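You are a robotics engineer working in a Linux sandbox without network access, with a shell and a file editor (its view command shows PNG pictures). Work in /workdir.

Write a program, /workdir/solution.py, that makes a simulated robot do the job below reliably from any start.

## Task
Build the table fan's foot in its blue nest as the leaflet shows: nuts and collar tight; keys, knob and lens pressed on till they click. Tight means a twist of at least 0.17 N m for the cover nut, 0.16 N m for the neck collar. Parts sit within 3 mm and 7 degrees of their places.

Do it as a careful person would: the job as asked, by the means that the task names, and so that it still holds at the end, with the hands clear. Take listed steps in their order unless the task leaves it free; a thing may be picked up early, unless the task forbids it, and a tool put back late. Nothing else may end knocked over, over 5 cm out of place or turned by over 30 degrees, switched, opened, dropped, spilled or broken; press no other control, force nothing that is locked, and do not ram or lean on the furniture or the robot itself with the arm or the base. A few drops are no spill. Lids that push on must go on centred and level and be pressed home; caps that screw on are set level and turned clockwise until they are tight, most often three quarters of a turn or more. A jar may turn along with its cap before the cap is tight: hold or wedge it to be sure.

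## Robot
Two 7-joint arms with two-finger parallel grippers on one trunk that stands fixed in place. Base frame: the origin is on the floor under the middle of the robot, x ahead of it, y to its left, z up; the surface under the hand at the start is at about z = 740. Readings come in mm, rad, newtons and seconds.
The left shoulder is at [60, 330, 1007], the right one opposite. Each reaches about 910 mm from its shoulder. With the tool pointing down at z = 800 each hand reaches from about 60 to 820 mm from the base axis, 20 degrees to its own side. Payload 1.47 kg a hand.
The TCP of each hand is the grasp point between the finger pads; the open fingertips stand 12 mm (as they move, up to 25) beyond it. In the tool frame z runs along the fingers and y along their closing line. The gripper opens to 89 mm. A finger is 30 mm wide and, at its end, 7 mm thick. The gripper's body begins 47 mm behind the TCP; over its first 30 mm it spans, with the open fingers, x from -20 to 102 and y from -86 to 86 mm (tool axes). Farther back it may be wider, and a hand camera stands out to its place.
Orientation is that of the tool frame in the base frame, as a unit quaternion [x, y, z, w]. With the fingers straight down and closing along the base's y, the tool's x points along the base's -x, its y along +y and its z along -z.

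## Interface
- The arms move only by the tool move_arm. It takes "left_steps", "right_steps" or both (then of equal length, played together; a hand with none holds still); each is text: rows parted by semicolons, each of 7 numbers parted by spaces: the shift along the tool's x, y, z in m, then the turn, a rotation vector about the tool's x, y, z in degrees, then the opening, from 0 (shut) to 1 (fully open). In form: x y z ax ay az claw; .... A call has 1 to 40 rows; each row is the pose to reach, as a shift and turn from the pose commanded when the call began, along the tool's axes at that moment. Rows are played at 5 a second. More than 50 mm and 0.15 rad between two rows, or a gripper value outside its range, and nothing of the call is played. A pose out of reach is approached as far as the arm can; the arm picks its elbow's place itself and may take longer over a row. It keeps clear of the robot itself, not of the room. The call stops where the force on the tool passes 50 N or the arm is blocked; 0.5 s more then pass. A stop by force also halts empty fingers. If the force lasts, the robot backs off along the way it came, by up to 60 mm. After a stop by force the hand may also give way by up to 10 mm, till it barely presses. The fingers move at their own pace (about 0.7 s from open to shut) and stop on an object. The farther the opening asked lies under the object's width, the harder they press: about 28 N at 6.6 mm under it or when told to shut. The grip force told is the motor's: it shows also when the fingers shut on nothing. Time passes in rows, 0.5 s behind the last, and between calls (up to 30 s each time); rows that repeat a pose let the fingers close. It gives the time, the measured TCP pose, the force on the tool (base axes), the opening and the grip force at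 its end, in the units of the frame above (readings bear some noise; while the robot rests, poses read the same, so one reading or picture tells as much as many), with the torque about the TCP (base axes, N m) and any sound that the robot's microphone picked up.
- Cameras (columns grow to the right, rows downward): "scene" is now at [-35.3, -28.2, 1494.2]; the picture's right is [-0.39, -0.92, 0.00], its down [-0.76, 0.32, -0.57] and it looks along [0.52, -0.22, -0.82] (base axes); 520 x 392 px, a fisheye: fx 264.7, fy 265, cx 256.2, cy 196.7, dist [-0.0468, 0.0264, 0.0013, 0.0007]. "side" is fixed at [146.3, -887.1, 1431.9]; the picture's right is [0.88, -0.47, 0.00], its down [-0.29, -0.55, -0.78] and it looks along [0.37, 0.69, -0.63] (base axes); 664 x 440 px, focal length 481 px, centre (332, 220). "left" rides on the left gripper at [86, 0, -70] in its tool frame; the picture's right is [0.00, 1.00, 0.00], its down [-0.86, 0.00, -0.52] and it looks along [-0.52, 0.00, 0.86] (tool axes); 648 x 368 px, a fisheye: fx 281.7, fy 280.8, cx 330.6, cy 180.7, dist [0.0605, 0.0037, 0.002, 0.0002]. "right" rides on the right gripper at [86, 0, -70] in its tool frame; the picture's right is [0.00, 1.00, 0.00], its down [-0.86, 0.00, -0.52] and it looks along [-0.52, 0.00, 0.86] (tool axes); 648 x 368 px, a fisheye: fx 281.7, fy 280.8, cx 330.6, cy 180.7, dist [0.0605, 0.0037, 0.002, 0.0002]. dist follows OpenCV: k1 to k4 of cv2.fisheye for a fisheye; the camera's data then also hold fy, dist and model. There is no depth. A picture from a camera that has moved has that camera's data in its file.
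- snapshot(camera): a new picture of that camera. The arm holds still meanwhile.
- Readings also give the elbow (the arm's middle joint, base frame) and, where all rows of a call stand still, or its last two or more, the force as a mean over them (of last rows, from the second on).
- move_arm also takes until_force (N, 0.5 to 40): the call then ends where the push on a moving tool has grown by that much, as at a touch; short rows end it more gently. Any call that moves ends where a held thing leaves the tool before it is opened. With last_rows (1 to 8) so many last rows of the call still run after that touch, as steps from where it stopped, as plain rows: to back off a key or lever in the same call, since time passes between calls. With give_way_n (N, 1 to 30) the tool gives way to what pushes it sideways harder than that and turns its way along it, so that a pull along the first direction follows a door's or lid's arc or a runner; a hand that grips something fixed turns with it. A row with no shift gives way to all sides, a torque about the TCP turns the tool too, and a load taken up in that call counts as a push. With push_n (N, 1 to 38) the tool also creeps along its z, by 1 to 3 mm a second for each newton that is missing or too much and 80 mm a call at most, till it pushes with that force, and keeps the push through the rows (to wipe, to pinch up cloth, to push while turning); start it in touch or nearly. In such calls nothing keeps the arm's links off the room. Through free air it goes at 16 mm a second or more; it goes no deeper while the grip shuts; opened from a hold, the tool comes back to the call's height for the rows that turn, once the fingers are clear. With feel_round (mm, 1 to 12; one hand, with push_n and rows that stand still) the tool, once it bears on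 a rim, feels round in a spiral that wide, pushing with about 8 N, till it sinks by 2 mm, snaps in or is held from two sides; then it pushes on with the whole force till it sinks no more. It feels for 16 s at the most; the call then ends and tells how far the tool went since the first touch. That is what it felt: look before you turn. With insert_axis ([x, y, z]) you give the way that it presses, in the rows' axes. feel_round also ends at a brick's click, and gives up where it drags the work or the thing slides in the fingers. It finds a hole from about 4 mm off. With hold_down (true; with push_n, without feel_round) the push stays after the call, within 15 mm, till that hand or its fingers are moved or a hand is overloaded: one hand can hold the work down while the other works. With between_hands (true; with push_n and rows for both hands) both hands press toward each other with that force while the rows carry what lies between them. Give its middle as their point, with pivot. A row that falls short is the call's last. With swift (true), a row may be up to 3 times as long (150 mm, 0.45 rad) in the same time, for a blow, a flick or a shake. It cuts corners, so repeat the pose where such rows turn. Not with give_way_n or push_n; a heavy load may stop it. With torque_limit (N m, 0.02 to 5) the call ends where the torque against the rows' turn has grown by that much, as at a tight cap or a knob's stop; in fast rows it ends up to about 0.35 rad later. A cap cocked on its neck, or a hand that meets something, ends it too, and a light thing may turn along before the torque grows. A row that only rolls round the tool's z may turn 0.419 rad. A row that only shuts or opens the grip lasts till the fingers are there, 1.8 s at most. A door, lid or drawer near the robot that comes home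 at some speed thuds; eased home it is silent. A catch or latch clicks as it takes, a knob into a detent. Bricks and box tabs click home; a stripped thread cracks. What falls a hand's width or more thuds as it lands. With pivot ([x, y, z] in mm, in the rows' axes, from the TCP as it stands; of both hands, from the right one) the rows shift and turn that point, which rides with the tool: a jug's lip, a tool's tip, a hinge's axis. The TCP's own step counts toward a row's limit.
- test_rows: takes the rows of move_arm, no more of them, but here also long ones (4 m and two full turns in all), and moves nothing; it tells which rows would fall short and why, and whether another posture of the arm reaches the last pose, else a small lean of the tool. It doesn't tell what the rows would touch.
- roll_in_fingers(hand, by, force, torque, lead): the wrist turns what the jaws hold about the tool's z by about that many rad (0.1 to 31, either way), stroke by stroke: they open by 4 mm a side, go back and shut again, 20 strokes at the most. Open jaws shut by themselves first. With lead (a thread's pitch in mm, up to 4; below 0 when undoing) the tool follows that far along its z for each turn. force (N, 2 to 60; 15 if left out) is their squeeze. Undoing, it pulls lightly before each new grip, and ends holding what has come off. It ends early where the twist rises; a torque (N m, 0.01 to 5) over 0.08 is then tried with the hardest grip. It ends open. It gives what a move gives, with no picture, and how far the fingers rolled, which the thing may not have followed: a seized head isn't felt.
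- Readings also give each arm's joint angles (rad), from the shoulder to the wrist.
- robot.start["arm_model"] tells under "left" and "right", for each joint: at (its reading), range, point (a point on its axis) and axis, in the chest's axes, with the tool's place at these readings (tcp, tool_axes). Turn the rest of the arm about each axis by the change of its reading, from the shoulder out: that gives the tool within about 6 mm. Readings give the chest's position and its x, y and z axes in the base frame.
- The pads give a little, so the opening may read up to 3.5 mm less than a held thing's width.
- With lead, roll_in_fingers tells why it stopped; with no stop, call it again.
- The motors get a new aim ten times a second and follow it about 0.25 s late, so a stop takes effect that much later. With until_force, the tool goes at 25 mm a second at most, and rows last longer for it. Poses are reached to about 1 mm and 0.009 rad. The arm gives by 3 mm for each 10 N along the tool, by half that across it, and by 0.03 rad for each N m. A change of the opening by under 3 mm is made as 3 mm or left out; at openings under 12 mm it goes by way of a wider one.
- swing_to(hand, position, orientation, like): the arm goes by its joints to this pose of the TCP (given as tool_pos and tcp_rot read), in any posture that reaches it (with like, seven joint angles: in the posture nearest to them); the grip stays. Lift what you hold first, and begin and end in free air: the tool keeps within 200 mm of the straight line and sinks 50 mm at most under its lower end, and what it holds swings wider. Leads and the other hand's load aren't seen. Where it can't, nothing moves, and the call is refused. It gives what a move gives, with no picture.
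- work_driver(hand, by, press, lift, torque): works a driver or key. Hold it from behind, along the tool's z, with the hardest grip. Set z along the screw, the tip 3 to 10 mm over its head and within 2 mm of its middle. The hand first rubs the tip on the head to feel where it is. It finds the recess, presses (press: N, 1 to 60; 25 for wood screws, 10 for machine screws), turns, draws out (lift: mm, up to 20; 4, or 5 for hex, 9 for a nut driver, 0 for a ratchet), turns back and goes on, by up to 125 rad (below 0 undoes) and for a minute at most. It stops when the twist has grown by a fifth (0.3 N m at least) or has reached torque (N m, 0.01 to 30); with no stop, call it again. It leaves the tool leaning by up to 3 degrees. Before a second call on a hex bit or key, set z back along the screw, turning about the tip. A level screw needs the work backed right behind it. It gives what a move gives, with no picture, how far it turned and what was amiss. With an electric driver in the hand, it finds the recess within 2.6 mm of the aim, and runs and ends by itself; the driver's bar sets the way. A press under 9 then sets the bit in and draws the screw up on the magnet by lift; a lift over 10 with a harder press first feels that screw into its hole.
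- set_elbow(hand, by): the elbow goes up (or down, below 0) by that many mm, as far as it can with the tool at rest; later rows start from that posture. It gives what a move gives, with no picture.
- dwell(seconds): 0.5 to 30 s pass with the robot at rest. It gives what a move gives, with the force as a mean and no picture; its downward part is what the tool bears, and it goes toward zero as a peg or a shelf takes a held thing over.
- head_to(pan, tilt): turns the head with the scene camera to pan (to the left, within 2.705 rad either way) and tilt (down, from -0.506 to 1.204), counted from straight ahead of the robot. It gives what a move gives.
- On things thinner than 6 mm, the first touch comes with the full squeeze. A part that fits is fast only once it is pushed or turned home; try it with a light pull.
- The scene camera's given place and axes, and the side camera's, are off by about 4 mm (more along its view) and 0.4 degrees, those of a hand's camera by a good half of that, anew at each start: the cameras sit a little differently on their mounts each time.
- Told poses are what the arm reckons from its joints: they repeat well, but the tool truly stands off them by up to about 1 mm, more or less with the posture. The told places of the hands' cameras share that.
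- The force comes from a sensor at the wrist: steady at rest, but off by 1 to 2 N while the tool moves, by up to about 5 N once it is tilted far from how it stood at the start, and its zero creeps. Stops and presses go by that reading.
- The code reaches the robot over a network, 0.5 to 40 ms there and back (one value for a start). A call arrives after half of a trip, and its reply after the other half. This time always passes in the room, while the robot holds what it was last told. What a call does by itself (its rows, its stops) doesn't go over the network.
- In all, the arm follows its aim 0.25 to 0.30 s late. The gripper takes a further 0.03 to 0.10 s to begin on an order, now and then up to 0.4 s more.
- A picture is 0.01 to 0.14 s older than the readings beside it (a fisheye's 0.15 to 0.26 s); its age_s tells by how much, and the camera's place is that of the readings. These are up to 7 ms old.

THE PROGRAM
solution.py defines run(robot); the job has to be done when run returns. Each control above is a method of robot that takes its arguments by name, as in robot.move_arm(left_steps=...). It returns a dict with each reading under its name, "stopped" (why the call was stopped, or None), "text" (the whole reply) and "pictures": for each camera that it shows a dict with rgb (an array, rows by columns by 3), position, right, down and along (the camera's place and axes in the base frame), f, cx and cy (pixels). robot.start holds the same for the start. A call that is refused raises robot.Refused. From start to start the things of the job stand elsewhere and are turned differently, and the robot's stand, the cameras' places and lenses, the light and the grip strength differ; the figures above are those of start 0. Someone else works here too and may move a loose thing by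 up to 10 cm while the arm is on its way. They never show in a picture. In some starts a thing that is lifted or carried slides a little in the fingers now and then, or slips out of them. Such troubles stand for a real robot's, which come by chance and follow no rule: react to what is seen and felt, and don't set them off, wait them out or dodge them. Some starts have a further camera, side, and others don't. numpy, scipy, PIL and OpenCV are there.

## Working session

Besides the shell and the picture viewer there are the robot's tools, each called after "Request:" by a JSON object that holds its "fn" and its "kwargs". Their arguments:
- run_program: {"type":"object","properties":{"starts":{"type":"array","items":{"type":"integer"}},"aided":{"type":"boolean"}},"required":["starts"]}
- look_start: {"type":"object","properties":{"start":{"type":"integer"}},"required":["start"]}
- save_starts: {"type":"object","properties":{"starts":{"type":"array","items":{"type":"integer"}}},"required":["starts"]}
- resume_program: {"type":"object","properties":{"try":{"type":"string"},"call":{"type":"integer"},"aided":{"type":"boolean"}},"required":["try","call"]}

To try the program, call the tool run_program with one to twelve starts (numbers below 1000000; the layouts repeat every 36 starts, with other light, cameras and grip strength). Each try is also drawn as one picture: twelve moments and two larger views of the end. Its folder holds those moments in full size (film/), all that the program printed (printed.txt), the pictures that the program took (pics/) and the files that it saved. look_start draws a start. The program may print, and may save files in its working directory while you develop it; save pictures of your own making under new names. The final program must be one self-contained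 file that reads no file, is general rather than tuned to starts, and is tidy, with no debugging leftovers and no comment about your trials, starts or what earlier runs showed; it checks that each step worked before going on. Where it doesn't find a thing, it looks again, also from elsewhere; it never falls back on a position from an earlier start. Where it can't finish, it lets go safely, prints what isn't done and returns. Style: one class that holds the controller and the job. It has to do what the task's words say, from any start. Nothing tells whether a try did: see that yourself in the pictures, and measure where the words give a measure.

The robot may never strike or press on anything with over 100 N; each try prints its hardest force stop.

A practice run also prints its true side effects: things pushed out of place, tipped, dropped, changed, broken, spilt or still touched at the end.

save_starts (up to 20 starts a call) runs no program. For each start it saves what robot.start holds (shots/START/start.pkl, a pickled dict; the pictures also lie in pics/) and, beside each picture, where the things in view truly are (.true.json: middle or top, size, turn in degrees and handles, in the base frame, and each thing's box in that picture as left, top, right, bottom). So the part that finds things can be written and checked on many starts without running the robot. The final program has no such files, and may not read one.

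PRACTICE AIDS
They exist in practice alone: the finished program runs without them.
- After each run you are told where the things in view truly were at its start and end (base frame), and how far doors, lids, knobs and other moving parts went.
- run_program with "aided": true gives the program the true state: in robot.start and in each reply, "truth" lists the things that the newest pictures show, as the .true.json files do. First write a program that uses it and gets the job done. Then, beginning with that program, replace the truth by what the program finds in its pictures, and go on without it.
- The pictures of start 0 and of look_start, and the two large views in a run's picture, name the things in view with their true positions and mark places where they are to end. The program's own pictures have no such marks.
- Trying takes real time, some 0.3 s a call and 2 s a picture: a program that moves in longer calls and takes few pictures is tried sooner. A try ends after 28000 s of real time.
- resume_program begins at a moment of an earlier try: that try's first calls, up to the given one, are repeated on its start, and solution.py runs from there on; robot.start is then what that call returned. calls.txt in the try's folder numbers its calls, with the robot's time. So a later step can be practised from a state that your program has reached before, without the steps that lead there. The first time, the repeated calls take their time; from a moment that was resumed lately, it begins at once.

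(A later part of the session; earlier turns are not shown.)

```bash
cd /workdir && cat src/c_vision.py src/d_finding.py
```

```text
# -------------------------------------------------------------------------------------- pictures

def make_view(picture, tool=None, opening=FULL_OPENING):
    """A picture with its camera; for a hand's camera also the tool's pose and its fingers."""
    u, _, v = np.linalg.svd(np.array([picture['right'], picture['down'], picture['along']]).T)
    pose = np.eye(4)
    pose[:3, :3], pose[:3, 3] = u @ v, picture['position']
    colour = cv2.GaussianBlur(picture['rgb'].astype(np.float32), (0, 0), 0.7)
    return Record(colour=colour, tones=tones_of(colour), pose=pose, tool=tool, opening=opening,
                  focal=np.array([picture['f'], picture['fy']]),
                  centre=np.array([picture['cx'], picture['cy']]), dist=np.array(picture['dist']))


def tones_of(colour):
    """The logarithms of brightness, redness and blueness, with the teal bench as light meter."""
    red, green, blue = cv2.split(colour)
    bench = (green > 1.5 * red) & (np.abs(blue - green) < 0.2 * green) & (green > 30)
    gain = 110 / np.median(colour[bench], 0)[[1, 1, 2]] if bench.sum() > 2000 else 1
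    red, green, blue = cv2.split(np.log(colour * gain + 2))
    return np.dstack([np.maximum(np.maximum(red, green), blue), red - green, blue - green])


def likeness(tones, colour):
    """One where the tones lie in the colour's ranges, falling to zero just outside them."""
    beyond = np.maximum(colour[0] - tones, tones - colour[1]).max(-1)
    return np.clip(1 - beyond / 0.12, 0, 1).astype(np.float32)


def remounted(view, mount):
    return Record(**{**vars(view), 'pose': view.pose @ mount})


def project(view, points):
    q = (points - view.pose[:3, 3]) @ view.pose[:3, :3]
    radius = np.hypot(q[..., 0], q[..., 1]) + 1e-9
    angle = np.arctan2(radius, q[..., 2])
    bent = angle * np.polyval([*view.dist[::-1], 1], angle * angle)
    return q[..., :2] * (bent / radius)[..., None] * view.focal + view.centre


def in_picture(view, pixels):
    rows, columns = view.colour.shape[:2]
    last = rows - (3 if view.tool is None else 32)
    return ((pixels[..., 1] > 2) & (pixels[..., 1] < last)
            & (np.linalg.norm(pixels - view.centre, axis=-1) < 0.46 * columns))


def sample(image, pixels):
    pixels = pixels.astype(np.float32)
    return cv2.remap(image, pixels[..., 0], pixels[..., 1], cv2.INTER_LINEAR)


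def level_grid(middle, half, z, gap):
    """Points of a level plane; the columns run along x and the rows along y."""
    x, y = (m + np.arange(-int(h / gap), int(h / gap) + 1) * gap for m, h in zip(middle, half))
    return np.dstack([*np.meshgrid(x, y), np.full((len(y), len(x)), z)])


def find_edges(view, pixels, normals, steps, reach):
    """Along each normal, the offset and the strength of the best edge within reach."""
    along = np.arange(-reach - 1, reach + 1.01, 0.5)
    lines = pixels[:, None] + along[:, None] * normals[:, None]
    beside = (normals[:, ::-1] * [-1.2, 1.2])[:, None]
    profile = sum(sample(view.colour, lines + k * beside) for k in (-1, 0, 1)) / 3
    change = profile[:, 2:] - profile[:, :-2]
    slope = np.where(steps.any(1)[:, None], np.maximum((change * steps[:, None]).sum(2), 0),
                     np.linalg.norm(change, axis=2))
    before, here, after = slope[:, :-2], slope[:, 1:-1], slope[:, 2:]
    peaks = here * ((here > before) & (here >= after))
    best = np.arange(len(pixels)), (peaks * np.exp(-2 * (along[2:-2] / reach) ** 2)).argmax(1)
    bend = np.minimum(before[best] - 2 * here[best] + after[best], -1e-6)
    shift = np.clip(0.25 * (before[best] - after[best]) / bend, -0.25, 0.25)
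    return along[2:-2][best[1]] + shift, peaks[best]


def fit(views, shape, pose, slack, searches=(4, 2.5, 2), others=(), mount_slack=(0,) * 6, gap=1.5):
    """Moves a shape, and the camera on its mount, till the shape's edges lie on those in the views.

    slack and mount_slack tell how far each of the six freedoms is likely to be off, searches how
    many pixels wide each round looks, and others what may hide the shape. The result's match is
    the share of the edge points that found an edge at their place.
    """
    slack = np.array([*slack, *mount_slack], float)
    free = np.flatnonzero(slack)
    move = np.zeros(12)
    seen = []
    for view in views:
        eye = view.pose[:3, 3]
        rows = edges_of(shape, carry(inverse(pose), eye), gap)
        rows = rows[in_picture(view, project(view, carry(pose, rows[:, :3])))]
        things = [(shape, pose), (finger_shape(view.opening, 0.8), view.tool), *others]
        rows = rows[in_sight(carry(pose, rows[:, :3]), eye, things)]
        if len(rows):
            seen.append((view, rows))
    if not seen:
        return Record(pose=pose, move=move[:6], mount=np.eye(4), match=0.0, points=0)

    def pixels_at(move, nudge=0.0):
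        placed, mount = pose @ twist(move[:6]), twist(move[6:])
        return [project(remounted(view, mount), carry(placed, rows[:, :3] + nudge * rows[:, 3:6]))
                for view, rows in seen]

    for reach in (*searches, 2):
        pixels, normals, offsets, weights = pixels_at(move), [], [], []
        for (view, rows), here, ahead in zip(seen, pixels, pixels_at(move, 0.1)):
            way = ahead - here
            normals.append(way[:, ::-1] * [1, -1] / (np.linalg.norm(way, axis=1)[:, None] + 1e-9))
            offset, strength = find_edges(view, here, normals[-1], rows[:, 6:], reach)
            offsets.append(offset)
            weights.append(np.clip((strength - 1.5) / 8, 0, 1))
        pixels, normals = np.vstack(pixels), np.vstack(normals)
        offsets, weights = np.hstack(offsets), np.hstack(weights)
        slopes = np.array([((np.vstack(pixels_at(move + 0.01 * np.eye(12)[k])) - pixels)
                            * normals).sum(1) / 0.01 for k in free]).T
        step = np.zeros(len(free))
        for scale in (0.8, 0.5, 0.3, 0.2, 0.2):
            trust = weights / (1 + ((offsets - slopes @ step) / (scale * reach)) ** 2)
            step = np.linalg.solve(slopes.T @ (slopes * trust[:, None]) + np.diag(slack[free] ** -2),
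                                   slopes.T @ (trust * offsets) - move[free] / slack[free] ** 2)
        move[free] += step
    on_edge = np.sqrt(weights) * np.exp(-((offsets - slopes @ step) / 1.0) ** 2)
    return Record(pose=pose @ twist(move[:6]), move=move[:6], mount=twist(move[6:]),
                  match=on_edge.mean(), points=len(on_edge))


def find_nest(view, z):
    """The pose of the blue frame in a view that shows the whole of it, or None."""
    gap = 1.5
    grid = level_grid((600, 0), (400, 500), z + 12, gap)
    pixels = project(view, grid)
    red, green, blue = cv2.split(sample(view.colour, pixels))
    mask = (blue > 1.25 * green) & (blue > 1.4 * red) & (blue > 35) & in_picture(view, pixels)
    mask = cv2.morphologyEx(mask.astype(np.uint8), cv2.MORPH_CLOSE, np.ones((3, 3)))
    for contour in cv2.findContours(mask, cv2.RETR_EXTERNAL, cv2.CHAIN_APPROX_SIMPLE)[0]:
        middle, size, angle = cv2.minAreaRect(contour)
        if abs(max(size) * gap - 250) < 30 and abs(min(size) * gap - 172) < 25:
            yaw = angle if size[0] > size[1] else angle + 90
            return frame(*(grid[0, 0, :2] + gap * np.array(middle)), z, wrap(yaw + 90, 180) - 90)
    return None



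# --------------------------------------------------------------------------------- finding parts

LEAST_SCORE = 0.2


def unhidden(view):
    """A mask of the pixels that the fingers and the picture's border leave free."""
    pixels = np.dstack(np.meshgrid(*map(np.arange, view.colour.shape[1::-1])))
    mask = in_picture(view, pixels).astype(np.float32)
    for prism in finger_shape(view.opening, 2.5):
        xy = outline(prism, 8)[0]
        points = np.vstack([np.c_[xy, np.full(len(xy), z)] for z in (prism.foot, prism.top)])
        hull = cv2.convexHull(project(view, carry(view.tool, points)).astype(np.int32))
        cv2.fillConvexPoly(mask, hull, 0)
    return mask


def colour_map(views, colour, grid):
    """How well the grid's points have the colour, over the views that see them from nearby."""
    total, weights = np.zeros(grid.shape[:2]), np.full(grid.shape[:2], 0.05)
    for view in views:
        if not hasattr(view, 'mask'):
            view.mask = unhidden(view)
        eye = view.pose[:3, 3]
        near = np.ix_(np.abs(grid[:, 0, 1] - eye[1]) < 300, np.abs(grid[0, :, 0] - eye[0]) < 300)
        if grid[near].size:
            pixels = project(view, grid[near])
            distance = np.linalg.norm(grid[near][..., :2] - eye[:2], axis=2)
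            weight = sample(view.mask, pixels) * np.clip((300 - distance) / 130, 0, 1)
            total[near] += weight * likeness(sample(view.tones, pixels), colour)
            weights[near] += weight
    return (total / weights).astype(np.float32)


def template_peaks(image, grid, templates, count, spacing):
    """The best places for any of the templates, which are given by their yaws: scores and poses."""
    best, yaws = np.full(image.shape, -1.0, np.float32), np.zeros(image.shape)
    for yaw, template in templates.items():
        score = cv2.filter2D(image, -1, template.astype(np.float32), borderType=cv2.BORDER_CONSTANT)
        yaws[score > best] = yaw
        best = np.maximum(best, score)
    peaks = []
    for _ in range(count):
        at = np.unravel_index(best.argmax(), best.shape)
        if best[at] > 0.2:
            peaks.append((best[at], frame(*grid[at], yaws[at])))
        best[np.linalg.norm(grid - grid[at], axis=2) < spacing] = -1
    return peaks


def face_and_margin(part, z, gap, yaw=0.0):
    """A level grid round the part, with the masks of its face and of a margin round its body."""
    grid = level_grid((0, 0), (part.radius + 8,) * 2, z, gap)
    points = carry(frame(yaw=-yaw), grid)
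    body = within(part.shape, points + [0, 0, 0.5 if z == 0 else -0.5], 0)
    distance = gap * cv2.distanceTransform((~body).astype(np.uint8), cv2.DIST_L2, 3)
    return grid, body & ~within(part.shape, points + [0, 0, 2], 0), (distance > 2) & (distance < 7)


def colour_score(views, part, pose):
    """How much better the part's colour shows on its face than on the bench round it."""
    gap = 1 + part.radius / 30
    top, face, _ = face_and_margin(part, part.face, gap)
    foot, _, margin = face_and_margin(part, 0, gap)
    shares = []
    for points in (carry(pose, top[face]), carry(pose, foot[margin])):
        seen = []
        for view in views:
            pixels = project(view, points)[None]
            free = (sample(view.mask, pixels)[0] > 0.5) & in_sight(points, view.pose[:3, 3],
                                                                   [(part.shape, pose)])
            seen += list(likeness(sample(view.tones, pixels)[0, free], part.colour))
        shares.append(sum(seen) / max(len(seen), len(points) / 3))
    return shares[0] - shares[1]


def best_views(views, pose, count=4):
    """The views that see this place best."""
    def rank(view):
        hidden = sample(view.mask, project(view, pose[None, None, :3, 3]))[0, 0] < 0.5
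        return apart(view.pose, pose) + 1000 * hidden

    views = sorted(views, key=rank)[:count]
    return [view for view in views if rank(view) < max(290, rank(views[0]) + 1)]


def level_slack(part, shift, rise=0.0):
    return shift, shift, rise, 0, 0, 2 * shift * bool(part.period)


def candidates(views, part, middle, half, bench, fixed, count):
    """Places in an area where the part may stand, each measured and scored from zero to one."""
    gap = 1.0 if max(half) < 100 and part.radius < 60 else 1.5 if part.radius < 60 else 3.0
    grid = level_grid(middle, np.add(half, part.radius), bench + part.face, gap)
    image = colour_map(views, part.colour, grid)
    for shape, pose in fixed:
        image[within(shape, carry(inverse(pose), grid * [1, 1, 0] + [0, 0, bench + 1]))] = 0
    turns = int(np.radians(part.period) * part.radius / (2 * gap)) + 1
    templates = {}
    for yaw in np.arange(turns) * part.period / turns:
        _, face, margin = face_and_margin(part, part.face, gap, yaw)
        templates[yaw] = face / face.sum() - margin / margin.sum()
    found = []
    for _, peak in template_peaks(image, grid, templates, count, part.radius + 5):
        for turn in (0, 180) if part.period == 360 else (0,):
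            pose = at_height(peak, bench) @ frame(yaw=turn)
            near = best_views(views, pose)
            result = max((fit(near, part.shape, pose, level_slack(part, 4), searches)
                          for searches in ((5, 3, 2.5), (12, 9, 6, 4, 2.5))), key=lambda r: r.match)
            found.append(Record(kind=part, pose=result.pose, match=result.match,
                                score=result.match * colour_score(near, part, result.pose)))
    return sorted(found, key=lambda item: -item.score)


def overlap(a, b):
    """Whether two sightings claim the same room."""
    return any(side_distance(one.kind.shape[0], carry(inverse(one.pose), other.pose[:3, 3])) < 3
               for one, other in ((a, b), (b, a)))


def find_parts(views, kinds, nest, fixed):
    """Sightings of the parts on the bench, as many of each kind as the list names."""
    wanted = [part.name for part in kinds]
    sightings = []
    for part in {part.name: part for part in kinds}.values():
        sightings += candidates(views, part, nest[:2, 3] + [55, 0], (270, 560), nest[2, 3], fixed,
                                3 + 2 * wanted.count(part.name) if part.radius < 60 else 1)
    found = []
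    for item in sorted(sightings, key=lambda item: -item.score):
        if (item.score > LEAST_SCORE and item.kind.name in wanted
                and not any(overlap(item, other) for other in found)):
            found.append(item)
            wanted.remove(item.kind.name)
    return found, sightings


def find_leaflet(views, nest):
    """The pose of the leaflet's foot, or None."""
    gap = 3.0
    grid = level_grid(nest[:2, 3] + [270, 0], (130, 420), nest[2, 3], gap)
    templates = {}
    for yaw in np.arange(-15, 15.1, 0.75):
        x, y, _ = cv2.split(carry(frame(yaw=-yaw), level_grid((0, 0), (75, 230), 0, gap)))
        templates[yaw] = np.sign(x) * ((np.abs(x) < 15) & (np.abs(y) < 212)) * gap ** 2 / (15 * 424)
    peaks = template_peaks(colour_map(views, PAPER, grid), grid, templates, 1, 0)
    return peaks[0][1] if peaks else None


# -------------------------------------------------------------------------------------- planning

LEANS = (0, 14, 26, 38, 50)


def hold_of(part, way, lean=0):
    """The tool's pose in the part's frame. Leaning fingers hold it near their lower corners."""
    tool = tool_frame((0, 0, 0), way.heading, lean)
    along, height = way.aside, way.tips
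    if lean:
        inset = min(2 + 0.2 * part.face, 9)
        along = inset - 15
        height = (way.tips if way.tips > 12 else 2) + inset * np.sin(np.radians(lean))
    tool[:3, 3] = [*way.at, height] - carry(tool, [along, 0, tip_depth(way.width)])
    return tool


def best_stance(hand, poses, hold, openings, room, least):
    """Of these poses of a part, the one that suits the hold best, with the hand's opening.

    The arm must reach it and lift the part to the room's ceiling, and the hand must keep the least
    clearance from the room's things. None if no pose will do.
    """
    best = None
    for pose in poses:
        tool = pose @ hold
        if reaches(hand, tool) and reaches(hand, at_height(pose, room.ceiling) @ hold):
            for rank, opening in enumerate(openings):
                free = clearance(carry(tool, hand_points(opening)), room.things, 8.0)
                merit = free - 2 * rank - (swing_of(hand, tool) / 100) ** 2
                if free > least and (best is None or merit > best.merit):
                    best = Record(pose=pose, tool=tool, opening=opening, merit=merit)
                if free > 6:
                    break
    return best


def alike(part, pose):
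    """The poses in which the part looks as in this one."""
    return [pose @ frame(yaw=turn) for turn in range(0, 360, part.period or 10)]


def stance_on_bench(hand, part, poses, way, lean, room):
    openings = [min(way.width + spare, FULL_OPENING) for spare in (16, 11, 7)]
    return best_stance(hand, poses, hold_of(part, way, lean), openings, room, 2.0)


def stances_in_nest(part, seat, room):
    """The hands and grips that can fit the part, each with its best stance."""
    stances = [(hand, way, best_stance(hand, alike(part, seat), hold_of(part, way),
                                       [way.width + 5], room, 0.8))
               for hand in HANDS for way in part.grips if way.fits]
    return [entry for entry in stances if entry[2]]


def direct_plans(part, pose, places, room):
    """The ways to take the part from this pose straight to its place."""
    picks = [stance_on_bench(hand, part, alike(part, pose), way, 0, room) for hand, way, _ in places]
    return [Record(hand=hand, way=way, lean=0, pick=pick, place=place, fits=True,
                   merit=pick.merit + min(place.merit, 3) - 0.1 * part.grips.index(way))
            for (hand, way, place), pick in zip(places, picks) if pick]


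def turning_plans(part, pose, places, room):
    """The ways to lift the part out of its place and put it back the other way round."""
    picks = [stance_on_bench(hand, part, [min(alike(part, pose), key=lambda p: p[:3, 0] @ place.pose[:3, 0])],
                             way, 0, room) for hand, way, place in places]
    return [Record(hand=hand, way=way, lean=0, pick=pick, place=place, fits=True, merit=pick.merit)
            for (hand, way, place), pick in zip(places, picks) if pick]


def stance_to_set_down(hand, part, pose, way, lean, places, room):
    """A stance that leaves the part on clear bench near the pose, within reach of a hand that can
    fit it."""
    spots = level_grid(room.nest[:2, 3] + [20, 0], (180, 480), room.nest[2, 3], 20).reshape(-1, 3)
    rim = outline(part.shape[0], 4)[0]
    rim = np.c_[np.vstack([rim, rim / 2]), np.ones(2 * len(rim))]
    inner, margin = part.shape[0].half.min(), 10.0 if part is COVER else 22.0
    hold, holds = hold_of(part, way, lean), [hold_of(part, entry[1]) for entry in places]
    for spot in spots[np.linalg.norm(spots - pose[:3, 3], axis=1).argsort()]:
        if clearance(spot[None] + [0, 0, 1], room.things, 200.0) < inner + margin:
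            continue
        for turn in sorted(range(-180, 180, 15), key=abs):
            turned = frame(*spot, yaw_of(pose) + turn)
            lifted = at_height(turned, room.ceiling)
            handy = [entry for entry, other in zip(places, holds)
                     if spare_reach(entry[0], lifted @ other) > 22]
            if (handy and reaches(hand, lifted @ hold)
                    and clearance(carry(turned, rim), room.things, margin) >= margin):
                stance = stance_on_bench(hand, part, [turned], way, lean, room)
                if stance and direct_plans(part, turned, handy, room):
                    return stance
    return None


def fetch_plans(part, pose, places, room):
    """A way, if there is one, to bring the part to where it can be fitted from."""
    picks = [(hand, way, lean, stance_on_bench(hand, part, alike(part, pose), way, lean, room))
             for hand in HANDS for way in part.grips if not way.aside for lean in LEANS]
    plans = [Record(hand=hand, way=way, lean=lean, pick=pick, fits=False,
                    merit=pick.merit - lean / 8 - 2 * (not way.fits))
             for hand, way, lean, pick in picks if pick]
    for plan in sorted(plans, key=lambda plan: -plan.merit):
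        plan.place = stance_to_set_down(plan.hand, part, plan.pick.pose, plan.way, plan.lean, places, room)
        if plan.place:
            return [plan]
    return []
```

```bash
cd /workdir && cat src/z_debug.py tools.py nn.sh pairs.py tmp/y6.py; ls; nproc
```

```text
import pickle as _pickle, time as _time, sys as _sys
np.set_printoptions(suppress=True, linewidth=250, precision=2)
_log = []
_saves = {}
def _fmt(w):
    if isinstance(w, (float, np.floating)): return f'{w:.2f}'
    if isinstance(w, (np.ndarray, list)): return '[' + ' '.join(f'{x:.1f}' if abs(x) > 30 else f'{x:.2f}' for x in np.ravel(w)) + ']'
    return str(w)
def _extra(text):
    return [l for l in text.split('\n') if not l.startswith(('time_s', 'left_', 'right_', 'chest', 'head pan', 'left joints', 'right joints')) and 'as much as was asked' not in l and l.strip()]
_out = open('notes.txt', 'w')
def _note(self, *words):
    words = [' / '.join(_extra(w)) if isinstance(w, str) and '\n' in w else w for w in words]
    _out.write(f'{self.state["time_s"]:6.1f} #{self.robot.n} ' + ' '.join(map(_fmt, words)) + '\n'); _out.flush()
FanFootBuilder.note = _note
_picture, _carry_out = FanFootBuilder.picture, FanFootBuilder.carry_out
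def _pic(self):
    v = _picture(self)
    f = _sys._getframe(1); names = []
    while f and len(names) < 4:
        names.append(f.f_code.co_name); f = f.f_back
    _log.append(dict({k: x for k, x in vars(v).items() if k not in ('colour', 'tones', 'mask')}, hand=self.hand, where=names, time=self.state['time_s'], step=len(self.built), call=self.robot.n,
                     held=self.load and self.load.pose, nest=self.nests.get(self.hand), built=[(i.kind.name, i.pose) for i in self.built], loose=[(i.kind.name, i.pose) for i in self.loose]))
    return v
FanFootBuilder.picture = _pic
class _Spy:
    def __init__(self, robot): self.r, self.n, self.b = robot, 0, None
    def __getattr__(self, name):
        a = getattr(self.r, name)
        if not callable(a) or name == 'Refused': return a
        def call(*x, **k):
            self.n += 1
            out = a(*x, **k)
            if name not in ('snapshot', 'roll_in_fingers'):
                for l in _extra(out['text']): _out.write(f'{out["time_s"]:6.1f} #{self.n}     >> {l[:400]}\n')
            return out
        return call
LAST = 99
def run(robot):
    spy = _Spy(robot); b = FanFootBuilder(spy); t = _time.time()
    del STEPS[LAST:]
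    try:
        b.build()
    finally:
        _pickle.dump(dict(log=_log, nest=b.nests, mount=b.mount, saves=_saves), open('log.pkl', 'wb')); _out.close(); print('built', len(b.built), 'real', round(_time.time() - t), 'cpu', round(_time.process_time()))
_ALL = list(STEPS)
import json,glob,pickle,numpy as np,cv2
from PIL import Image
def truth(s):
    out=[]
    for f in glob.glob(f'/workdir/shots/{s}/pics/*.true.json'):
        for t in json.load(open(f))['things']:
            if not any(t['name']==o['name'] and t['centre']==o['centre'] for o in out): out.append(t)
    return sorted(out,key=lambda t:t['name'])
def sheet(ims,cols,out='/workdir/tmp/a.png',labels=None):
    ims=[np.array(m) for m in ims]; h=max(m.shape[0] for m in ims); w=max(m.shape[1] for m in ims)
    W=np.zeros((h*((len(ims)+cols-1)//cols),w*cols,3),np.uint8)
    for i,m in enumerate(ims):
        if m.ndim==2: m=np.dstack([m]*3)
        m=np.ascontiguousarray(m.clip(0,255).astype(np.uint8))
        if labels: cv2.putText(m,str(labels[i]),(3,13),0,.45,(255,255,0),1,cv2.LINE_AA)
        W[h*(i//cols):h*(i//cols)+m.shape[0],w*(i%cols):w*(i%cols)+m.shape[1]]=m
    Image.fromarray(W).save(out)
def pics(run): return [f for f in sorted(glob.glob(f'/workdir/runs/{run}*/pics/*.png')) if '/000_' not in f]
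def gam(m,g=.6): return (255*(np.asarray(m)/255.)**g).astype(np.uint8)
def views_of(folder):
    import lib
    D=pickle.load(open(f'{folder}/log.pkl','rb'))
    P=[f for f in sorted(glob.glob(f'{folder}/pics/*.png'),key=lambda f:int(f.split('/')[-1].split('_')[0])) if '/000_' not in f and ('left' in f or 'right' in f)]
    out=[]
    for f,m in zip(P,D['log']):
        rgb=np.array(Image.open(f).convert('RGB'))
        c=cv2.GaussianBlur(rgb.astype(np.float32),(0,0),0.7); v=lib.Record(**{**m,"rgb":rgb,"file":f,"colour":c,"tones":lib.tones_of(c)})
        if 'calibrate' in m['where']: v=lib.remounted(v,D['mount'][m['hand']])
        out.append(v)
    return out,D
SURVEYS={int(f.split('start')[-1]):f for f in glob.glob('/workdir/runs/00[89]_start*')}
def crop(v,pose,shape=None,r=40,zoom=4,g=.7,zc=10):
    import lib
    c=lib.project(v,lib.carry(pose,[0,0,zc])); x0,y0=int(c[0]-r),int(c[1]-r)
    m=cv2.warpAffine(gam(v.rgb,g),np.array([[zoom,0,-x0*zoom+0.],[0,zoom,-y0*zoom]]),(2*r*zoom,2*r*zoom),flags=cv2.INTER_CUBIC)
    if shape is not None:
        eye=v.pose[:3,3]; rows=lib.edges_of(shape,lib.carry(lib.inverse(pose),eye),2.5); P=lib.carry(pose,rows[:,:3]); P=P[lib.in_sight(P,eye,[(shape,pose),(lib.finger_shape(v.opening,.8),v.tool)])]
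        for q in (lib.project(v,P)-[x0,y0])*zoom: cv2.circle(m,(int(round(q[0])),int(round(q[1]))),1,(255,0,0),-1)
    return m
def kinds():
    import lib
    return {k.name:k for k in [lib.WEIGHT,lib.CAPACITOR,lib.TERMINAL,lib.LAMP,lib.SWITCH,lib.TIMER,lib.COVER,lib.NUT,*lib.KEYS,lib.RING,lib.LENS,lib.KNOB,lib.TUBE,lib.COLLAR]}
#!/bin/bash
# nn.sh run from to [exclude regex]
sed "s/{'width': \([0-9]*\).*'aside': \([-0-9.]*\).*}/w\1 a\2/; s/; the commanded pose is now the measured one//; s/ 0.00 0.00 0.00\]/]/g; s/-0.00/0/g; s/ 0.00/ 0/g; s/it sank and bears again, or is held from two sides/SANK/; s/the \(left\|right\) tool went since the first touch/went/" runs/$1/notes.txt | awk -v a=${2:-0} -v b=${3:-99999} '$1>=a && $1<=b' | grep -v "${4:-^$}" | cut -c1-${5:-200}
# pairs of (gripped reference, hover) views from runs
from tools import *; from lib import *
import re
def pairs(runs):
    K=kinds(); out=[]
    for r in runs:
        V,D=views_of(r); notes=open(r+'/notes.txt').read().split('\n')
        heads=[(int(m.group(1)),m.group(2)) for m in (re.match(r' *[\d.]+ #(\d+) ([a-z ]+?) (left|right) \{',l) for l in notes) if m]
        for i,v in enumerate(V):
            if v.where[0] in('insert','bring_over') and v.held is not None:
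                name=[n for c,n in heads if c<=v.call][-1]
                ref=[u for u in V[:i] if u.where[0]=='take'][-1]
                for u in (ref,v): u.mask=unhidden(u)
                out.append((r.split('/')[-1],K[name],ref,v))
    return out
import sys; sys.path.insert(0,'/workdir')
from pairs import *
def silhouette(view,part,pose,grow):
    mask=np.zeros(view.colour.shape[:2],np.uint8)
    for prism in part.shape:
        if not prism.hole:
            xy=outline(prism,3)[0]
            pts=np.vstack([np.c_[xy,np.full(len(xy),z)] for z in (prism.foot,prism.top)])
            cv2.fillConvexPoly(mask,cv2.convexHull(project(view,carry(pose,pts)).astype(np.int32)),1)
    return cv2.dilate(mask,np.ones((grow,grow)))>0
def feat(v,mode):
    c=np.log(v.colour+12)
    g=cv2.Sobel(c,-1,0,1,ksize=3)/8
    if mode=='mag': return np.tanh(np.linalg.norm(g,axis=2)/0.08)[...,None]
    if mode=='sgn': return np.tanh(g/0.05)
    if mode=='tone':
        return np.dstack([np.tanh(np.linalg.norm(g,axis=2)/0.08), np.tanh(g/0.05)*0.35])
def slide(part,ref,v,mode,grow=5):
    pose=ref.tool@v.held
    m=silhouette(ref,part,pose,grow)&(ref.mask>.5)&(v.mask>.5)
    y,x=np.nonzero(m); px=np.c_[x,y].astype(np.float32)[::max(1,len(x)//20000+1)]
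    A=sample(feat(ref,mode),px[None]).reshape(len(px),-1); F=feat(v,mode); A=A-A.mean(0)
    S=np.arange(-4,14.1,.25); sc=[]
    c=carry(pose,[0,0,part.face])
    for s in S:
        B=sample(F,(px+project(ref,c-[0,0,s])-project(ref,c))[None]).reshape(len(px),-1); B=B-B.mean(0)
        sc.append((A*B).sum()/np.sqrt((A*A).sum()*(B*B).sum()))
    sc=np.array(sc); k=sc.argmax()
    return S[k],sc[k],sc[np.abs(S-S[k])>1.6].max()
if __name__=='__main__':
  P=pairs(sorted(glob.glob('runs/01[024]_start*')))
  by={}
  for r,k,ref,v in P:
    by.setdefault(k.name,[]).append([slide(k,ref,v,m) for m in ('mag','sgn','tone')])
  for n,L in by.items():
    print(n)
    for j in range(3): print('   ',' | '.join('%.1f %.2f %.2f'%l[j] for l in L).replace('0.','.'))
base.py
fitlib.py
geo.py
lib.py
m1.py
m2.py
m3.py
m4.py
m5.py
m6.py
mk.sh
nn.sh
pairs.py
pics
runs
shots
solution.py
src
start0
t1.py
t2.py
t3.py
t4.py
t5.py
t6.py
t7.py
t8.py
t9.py
tmp
tools.py
v1.py
v2.py
v3.py
2
```

```bash
cd /workdir && ls runs | tr '\n' ' '; echo; grep -h inspected runs/01[024]_start*/notes.txt | wc -l; ./nn.sh 014_start10 0 99999 'gripped\|astride\|seen\|nest' 170 | head -120
```

```text
003_start0 004_start0 005_start0 006_start0 007_start0 008_start14 008_start35 009_start1 009_start10 009_start11 009_start12 009_start2 009_start3 009_start4 009_start5 009_start6 009_start7 009_start8 009_start9 010_start10 010_start12 010_start2 011_start2 012_start12 012_start2 013_start2 014_start10 014_start12 014_start2 
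88
  32.2 #19 calibrated [535.7 49.2 740.0 0 0 -90.2] 0.68 [0.58 0.23 1.03 0.08 0.04 0.29]
  71.7 #46 calibrated [535.3 50.1 739.9 0 0 -89.9] 0.64 [1.78 -0.83 -0.46 0.11 0.18 -0.30]
  84.2 #58 weight left w46 a0 0 True [701.6 324.9 739.9] 11.00
 112.3 #68     >> stopped in row 4 (left hand): the held thing left the tool
 112.3 #68 TROUBLE the weight slipped out
 112.3 #69 weight left w46 a0 0 True [635.1 237.9 739.9] 11.00
 132.2 #85   in hand 45.60 [-0.10 -0.17 0] 0.44
 145.6 #90   lowered [0.12 -0.65 -0.78 0.10 -0.12 -0.35] [-0.13 -0.18 0]
 152.8 #97   inspected [-0.48 0.10 -0.57] 0.41 221
 152.8 #97 terminal block left w36 a0 0 True [688.4 171.4 739.9 0 0 24.07] 10.04
 173.1 #112   in hand 35.90 [-0.30 0.14 0 0 0 -1.16] 0.62
 181.0 #117   lowered [-0.31 0.22 -0.13 0 0 -0.33] [-0.20 0.40 -0.40]
 188.0 #124   inspected [-0.34 -0.07 -0.40 0 0 -0.45] 0.66 208
 188.0 #124 lamp left w12 a0 0 True [415.5 274.9 739.9] 10.92
 212.1 #142   in hand 12.10 [-0.39 0.30 0] 0.14
 214.8 #143   lowered [-0.55 0.45 -10.41 0.24 -0.42 -0.03] [-0.26 0.15 -0.30]
 217.8 #145   pushed [-1.13 1.25 0.39 0.19 -0.17 -0.03] [-2.93 2.34 -9.40]
 229.7 #156   inspected [-0.10 -0.20 -0.28] 0.64 206
 229.7 #156 switch left w24 a0 0 True [521.3 258.4 739.9 0 0 84.1] 10.07
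 249.6 #170   in hand 24.20 [-0.14 -0.19 0 0 0 -0.54] 0.67
 257.9 #175   lowered [-0.11 -0.41 -0.09 0 0.16 0.13] [-0.30 0.20 -0.40]
 265.1 #182   inspected [-0.65 0.91 -1.79 0 0 -0.18] 0.91 271
 265.1 #182 red key right w24 a0 0 True [450.0 -247.4 739.9 0 0 15.21] 11.00
 289.1 #198     >> stopped in row 4 (right hand): the held thing left the tool
 289.1 #198 TROUBLE the red key slipped out
 319.1 #227 red key right w24 a0 0 True [448.3 -247.3 739.9 0 0 15.67] 11.00
 356.2 #243   in hand 24.20 [-0.21 0.90 0 0 0 -0.36] 0.68
 373.8 #256   tried (np.float64(0.0), np.float64(0.0)) [0.18 -0.30 4.65 0.16 -0.16 -0.11] 3.90 [0.00 -0.30 0]
 379.4 #258   sinking 7.80 [-0.10 -0.50 -0.20] False
 393.0 #264   set down [448.5 -247.4 739.8 -0.11 0.12 15.93]
 397.0 #267 timer left w40 a0 0 True [487.1 349.8 739.9 0 0 77.6] 10.98
 421.7 #284   in hand 40.20 [-0.40 0.01 0 0 0 0.50] 0.55
 428.7 #288   lowered [0.30 -0.12 0.71 0.34 0.11 0.16] [-0.30 -0.10 -0.90]
 435.7 #295   inspected [-0.55 0.25 -0.14 0 0 -0.24] 0.91 312
 435.7 #295 cover right w34 a0 0 True [739.3 -306.1 739.9 0 0 25.69] 10.96
 474.8 #317   in hand 33.90 [1.74 -0.36 0 0 0 0.42] 0.12
 481.7 #321   lowered [-0.15 -0.34 -21.11 -0.49 0 0.22] [-0.40 -0.30 -1.60]
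 484.8 #323   pushed [-0.25 -0.54 -20.81 -0.65 0.32 0.22] [-1.07 -1.14 -7.02]
 497.1 #324     >> went: [-5.3, 0.6, -5.3]
 497.1 #324     >> stopped in row 2 (right hand): SANK
 498.3 #325   lowered [-0.85 5.26 -15.51 0.49 0.65 0.22] [-0.12 -0.18 0]
 501.4 #327   pushed [-0.85 3.86 -14.61 -0.16 0.65 0.38] [0.98 0.22 -8.89]
 518.1 #328     >> went: [4.2, 2.6, -2.2]
 522.7 #332   lowered [-3.05 0.06 -12.81 -0.65 1.94 3.29] [0.45 -1.42 -2.10]
 525.8 #334   pushed [-3.15 -0.04 -12.51 -0.73 1.70 3.29] [0.75 -0.95 -8.09]
 542.6 #335     >> went: [-4.4, -3.4, 0.2]
 547.2 #339   felt [-0.35 4.46 -13.01 -0.41 2.03 -0.27] [-0.67 -3.90 -2.15]
 547.2 #339 TROUBLE the cover did not go in
 554.3 #344     >> stopped in row 2 (right hand): the held thing left the tool
```

```bash
cd /workdir && for r in runs/01[0-4]_start*; do echo $r $(grep -c ' left {\| right {' $r/notes.txt) ; grep -h 'left the tool\|TROUBLE' $r/notes.txt; done; grep -h inspected runs/01[024]_start*/notes.txt | awk '{$1="";$2="";$3="";print}' | sed 's/ 0.00 0.00 0.00\]/]/; s/0.00 0.00/ /' | paste - - - | cut -c1-150
```

```text
runs/010_start10 12
runs/010_start12 21
runs/010_start2 19
runs/011_start2 0
runs/012_start12 12
runs/012_start2 10
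runs/013_start2 0
runs/014_start10 9
 112.3 #68     >> stopped in row 4 (left hand): the held thing left the tool; the commanded pose is now the measured one
 112.3 #68 TROUBLE the weight slipped out
 289.1 #198     >> stopped in row 4 (right hand): the held thing left the tool; the commanded pose is now the measured one
 289.1 #198 TROUBLE the red key slipped out
 547.2 #339 TROUBLE the cover did not go in
 554.3 #344     >> stopped in row 2 (right hand): the held thing left the tool; the commanded pose is now the measured one
runs/014_start12 12
runs/014_start2 14
 246.0 #127 TROUBLE the terminal block did not go in
   [-0.42 -0.62 -1.16] 0.47 221	   [0.08 0.61 -0.28] 0.32 221	   [-0.27 0.17 -1.44   -0.29] 0.36 160
   [-0.11 -0.20 -0.11   -0.60] 0.67 208	   [0.27 -0.02 -0.55] 0.49 221	   [0.29 -0.60 0.00] 0.34 221
   [0.83 0.44 1.46   0.28] 0.39 160	   [0.31 -0.47 -1.08   -1.02] 0.71 209	   [0.20 -0.09 -0.14] 0.76 207
   [-0.39 0.37 -1.20   0.21] 0.90 267	   [0.29 0.55 -0.33   -0.16] 0.88 311	   [-0.59 1.60 0.68   -0.34] 0.83 1107
   [1.23 -0.16 -0.57] 0.20 128	   [0.60 0.20 0.07] 0.20 128	   [0.41 -0.65 -1.22   0.21] 0.46 108
   [-0.27 -1.77 1.33   -0.13] 0.75 108	   [1.80 1.46 0.61   -0.10] 0.63 108	   [-0.82 -1.36 -1.45   -0.60] 0.48 108
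   [0.39 0.21 -0.74] 0.39 328	   [-0.81 -0.66 1.33] 0.51 117	   [2.81 -2.76 6.18] 0.22 112
   [-0.20 -0.87 -0.00] 0.47 192	   [0.38 0.90 1.15] 0.17 201	   [-0.61 -0.87 -1.02] 0.46 221
   [0.44 0.16 -0.39] 0.40 221	   [-0.38 0.49 -0.34   0.48] 0.38 160	   [0.19 -0.19 -1.06   -0.08] 0.69 207
   [-0.17 0.04 -0.65] 0.73 206	   [-0.12 0.37 -0.83   0.09] 0.94 266	   [0.22 0.57 -0.27   0.24] 0.85 308
   [-0.83 2.40 1.45   -0.26] 0.87 1126	   [2.08 -1.27 -0.50] 0.32 128	   [-0.00 2.25 -2.48] 0.26 128
   [0.93 -2.07 -0.38   0.35] 0.60 108	   [-0.87 2.62 0.54   0.36] 0.70 108	   [2.17 -2.25 1.28   -0.48] 0.68 108
   [2.14 -2.46 1.81   -0.24] 0.68 108	   [0.41 -0.16 -0.83] 0.49 328	   [0.52 0.18 2.58] 0.52 117
   [3.35 -0.11 5.17] 0.29 112	   [-0.19 -0.08 0.02] 0.49 192	   [-0.15 -0.93 1.40] 0.17 208
   [0.19 0.03 -0.83] 0.72 206	   [1.16 0.29 -2.83   -0.34] 0.82 267	   [-0.19 -0.09 -0.56   -0.26] 0.86 308
   [0.12 0.19 0.02   0.03] 0.82 1095	   [0.34 1.47 -1.36   0.31] 0.53 108	   [1.50 0.89 0.12   -0.07] 0.75 108
   [-1.18 -0.36 0.18   0.30] 0.70 108	   [1.11 -0.63 0.66   1.60] 0.70 108	   [-0.51 -0.89 1.51] 0.44 118
   [-1.62 0.32 1.45] 0.11 112	   [-0.28 0.04 -0.85] 0.73 206	   [1.45 0.73 -2.82   -0.00] 0.82 265
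   [-0.08 -0.02 -0.38   0.19] 0.89 307	   [1.04 -0.04 0.26   -0.01] 0.85 1121	   [0.92 0.18 -1.00   0.21] 0.52 108
   [-1.53 -0.88 0.58   -0.39] 0.67 108	   [-0.16 -0.74 1.50   -0.61] 0.72 108	   [2.47 0.34 -0.22   1.08] 0.62 108
   [1.06 0.26 1.24] 0.58 119	   [-1.11 0.77 2.15] 0.13 112	   [-0.48 0.10 -0.57] 0.41 221
   [-0.34 -0.07 -0.40   -0.45] 0.66 208	   [-0.10 -0.20 -0.28] 0.64 206	   [-0.65 0.91 -1.79   -0.18] 0.91 271
   [-0.55 0.25 -0.14   -0.24] 0.91 312	   [0.84 -0.21 -0.76] 0.51 221	   [0.37 -0.53 -1.00   -1.30] 0.70 209
   [-0.04 -0.01 -0.02] 0.74 206	   [-0.27 0.68 -1.29   -0.09] 0.92 267	   [-0.05 0.32 -0.18   0.36] 0.86 311
   [0.45 0.41 -0.23   -0.23] 0.83 1101	   [-0.51 -0.81 2.13   -0.28] 0.49 108	   [0.02 -0.96 1.94   -0.24] 0.70 108
   [0.84 -0.33 0.92] 0.51 117	   [0.01 -1.33 2.79] 0.15 112	   [0.51 0.11 -0.95] 0.48 222
   [0.54 -0.90 -1.21   -0.23] 0.75 207	   [-0.18 -0.08 -0.78] 0.80 205	   [-0.06 0.04 -0.61   0.01] 0.92 265
   [0.51 1.02 -2.37   -0.13] 0.83 270	   [-0.11 -0.10 -0.15   -0.36] 0.89 306	   [0.25 0.09 -0.21   0.49] 0.79 1121
   [0.30 -1.90 -0.93   0.71] 0.45 108	   [0.19 -0.89 -0.87   0.70] 0.72 108	   [-0.24 1.35 0.90] 0.53 117
   [-0.04 -0.28 2.10] 0.16 112		
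```

```bash
cd /workdir && ls runs/014_start10; sed -n '64,70p;195,200p;340,346p' runs/014_start10/calls.txt | cut -c1-260; cat runs/014_start10/printed.txt | tail -20
```

```text
calls.txt
film
film.png
log.pkl
notes.txt
pics
printed.txt
solution.py
64 107.8 s snapshot
65 109.8 s move_arm
66 109.8 s snapshot
67 111.0 s move_arm
68 112.3 s move_arm
69 112.3 s snapshot
70 114.5 s move_arm
195 286.6 s move_arm
196 286.6 s snapshot
197 287.8 s move_arm
198 289.1 s move_arm
199 289.1 s snapshot
200 290.2 s move_arm
340 547.2 s snapshot
341 548.4 s move_arm
342 549.5 s move_arm
343 553.2 s move_arm
344 554.3 s move_arm
    self.carry_out(step, self.assemble)
    ~~~~~~~~~~~~~~^^^^^^^^^^^^^^^^^^^^^
  File "solution.py", line 1268, in carry_out
    self.set_down(plan.pick)
    ~~~~~~~~~~~~~^^^^^^^^^^^
  File "solution.py", line 1103, in set_down
    self.travel(goal)
    ~~~~~~~~~~~^^^^^^
  File "solution.py", line 902, in travel
    self.go(goal, rest=rest)
    ~~~~~~~^^^^^^^^^^^^^^^^^
  File "solution.py", line 906, in go
    if self.move(goal, **options):
       ~~~~~~~~~^^^^^^^^^^^^^^^^^
  File "solution.py", line 847, in move
    return self.play(moves + moves[-1:] * rest, **options)
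           ~~~~~~~~~^^^^^^^^^^^^^^^^^^^^^^^^^^^^^^^^^^^^^^
  File "solution.py", line 826, in play
    raise Trouble(f'the {name} slipped out')
<run_path>.Trouble: the cover slipped out
```

```bash
cd /workdir && ./nn.sh 010_start12 0 99999 'gripped\|astride\|seen\|nest' 330 | grep -A12 'nut right\|nut left\|collar' | head -70
```

```text
 432.6 #295 nut left w23 a0 0 True [504.0 479.4 740.2] 11.00
 456.9 #311   in hand 22.80 [-0.66 0.11 0] 0.25
 464.0 #316   lowered [1.47 0.04 6.33 -0.32 -0.04 -0.09] [3.00 -0.90 0]
 481.2 #317     >> went: [-0.8, 0.2, -0.8]
 481.2 #317   felt [1.51 0.50 5.48 0.38 -2.13 1.41] [3.10 -2.50 9.70]
 542.7 #318   rolled [1.15 1.44 0.42 -1.61 -0.63 170.0] fingers rolled: 19.024 / strokes: 7
 611.0 #319   rolled [1.26 -1.41 -2.58 0.55 -0.43 -99.9] fingers rolled: 14.888 / strokes: 7
 655.6 #320   rolled [1.25 -0.02 -2.77 -0.16 -0.14 -92.5] fingers rolled: 3.368 / strokes: 6 / stopped: the twist at the wrist rose to the torque asked for
 662.7 #327   inspected [1.23 -0.16 -0.57] 0.20 128
 662.7 #327 nut left w23 a0 0 True [705.9 279.4 740.2] 11.00
 684.5 #344   in hand 22.40 [-0.74 -0.24 0] 0.32
 692.0 #349   lowered [0.62 0.14 7.96 -0.28 -0.25 0.21] [0.50 -0.10 0.30]
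 704.5 #350     >> went: [1.2, 3.2, -4.4]
 704.5 #350     >> stopped in row 2 (left hand): SANK
 704.5 #350   felt [0.69 3.03 3.25 -0.90 0.30 -0.15] [-0.70 0.20 0.90]
 766.3 #351   rolled [0.39 1.94 0.26 0.11 1.70 179.7] fingers rolled: 18.85 / strokes: 7
 843.3 #352   rolled [0.74 2.82 -2.45 -1.13 -0.66 -134.6] fingers rolled: 18.186 / strokes: 8 / stopped: the twist at the wrist rose to the torque asked for
 850.4 #359   inspected [0.60 0.20 0.07] 0.20 128
 850.4 #359 red key right w24 a-4.5 0 True [648.8 -68.9 740.2 0 0 138.6] 10.38
 876.2 #374   in hand 24.00 [-2.10 0 0 0 0 -0.03] 0.37
 884.1 #379   lowered [0.27 -0.52 2.43 -0.04 -0.30 -0.13] [0.30 -0.50 1.10]
 886.2 #380     >> went: [0.1, -0.3, -0.9]
--
1210.8 #595 collar right w45 a0 0 True [370.1 -214.0 740.2] 11.00
1235.5 #611   in hand 43.20 [-1.55 -0.75 0] 0.35
1250.2 #617   lowered [0.61 -0.44 8.05 -0.18 -0.46 0.30] [0.90 0.10 -0.20]
1267.4 #618     >> went: [-0.8, -0.1, -0.2]
1267.4 #618   felt [-0.05 -0.05 8.15 -0.55 -0.82 1.90] [-4.70 -10.50 12.20]
1332.8 #619   rolled [0.53 1.01 4.15 -0.42 0.30 -168.6] fingers rolled: 18.675 / strokes: 7
1353.4 #620   rolled [1.07 0.51 3.95 -0.21 -0.59 6.69] fingers rolled: 0.017 / strokes: 2 / stopped: the twist at the wrist rose to the torque asked for
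1360.5 #627   inspected [0.38 0.90 1.15] 0.17 201
```

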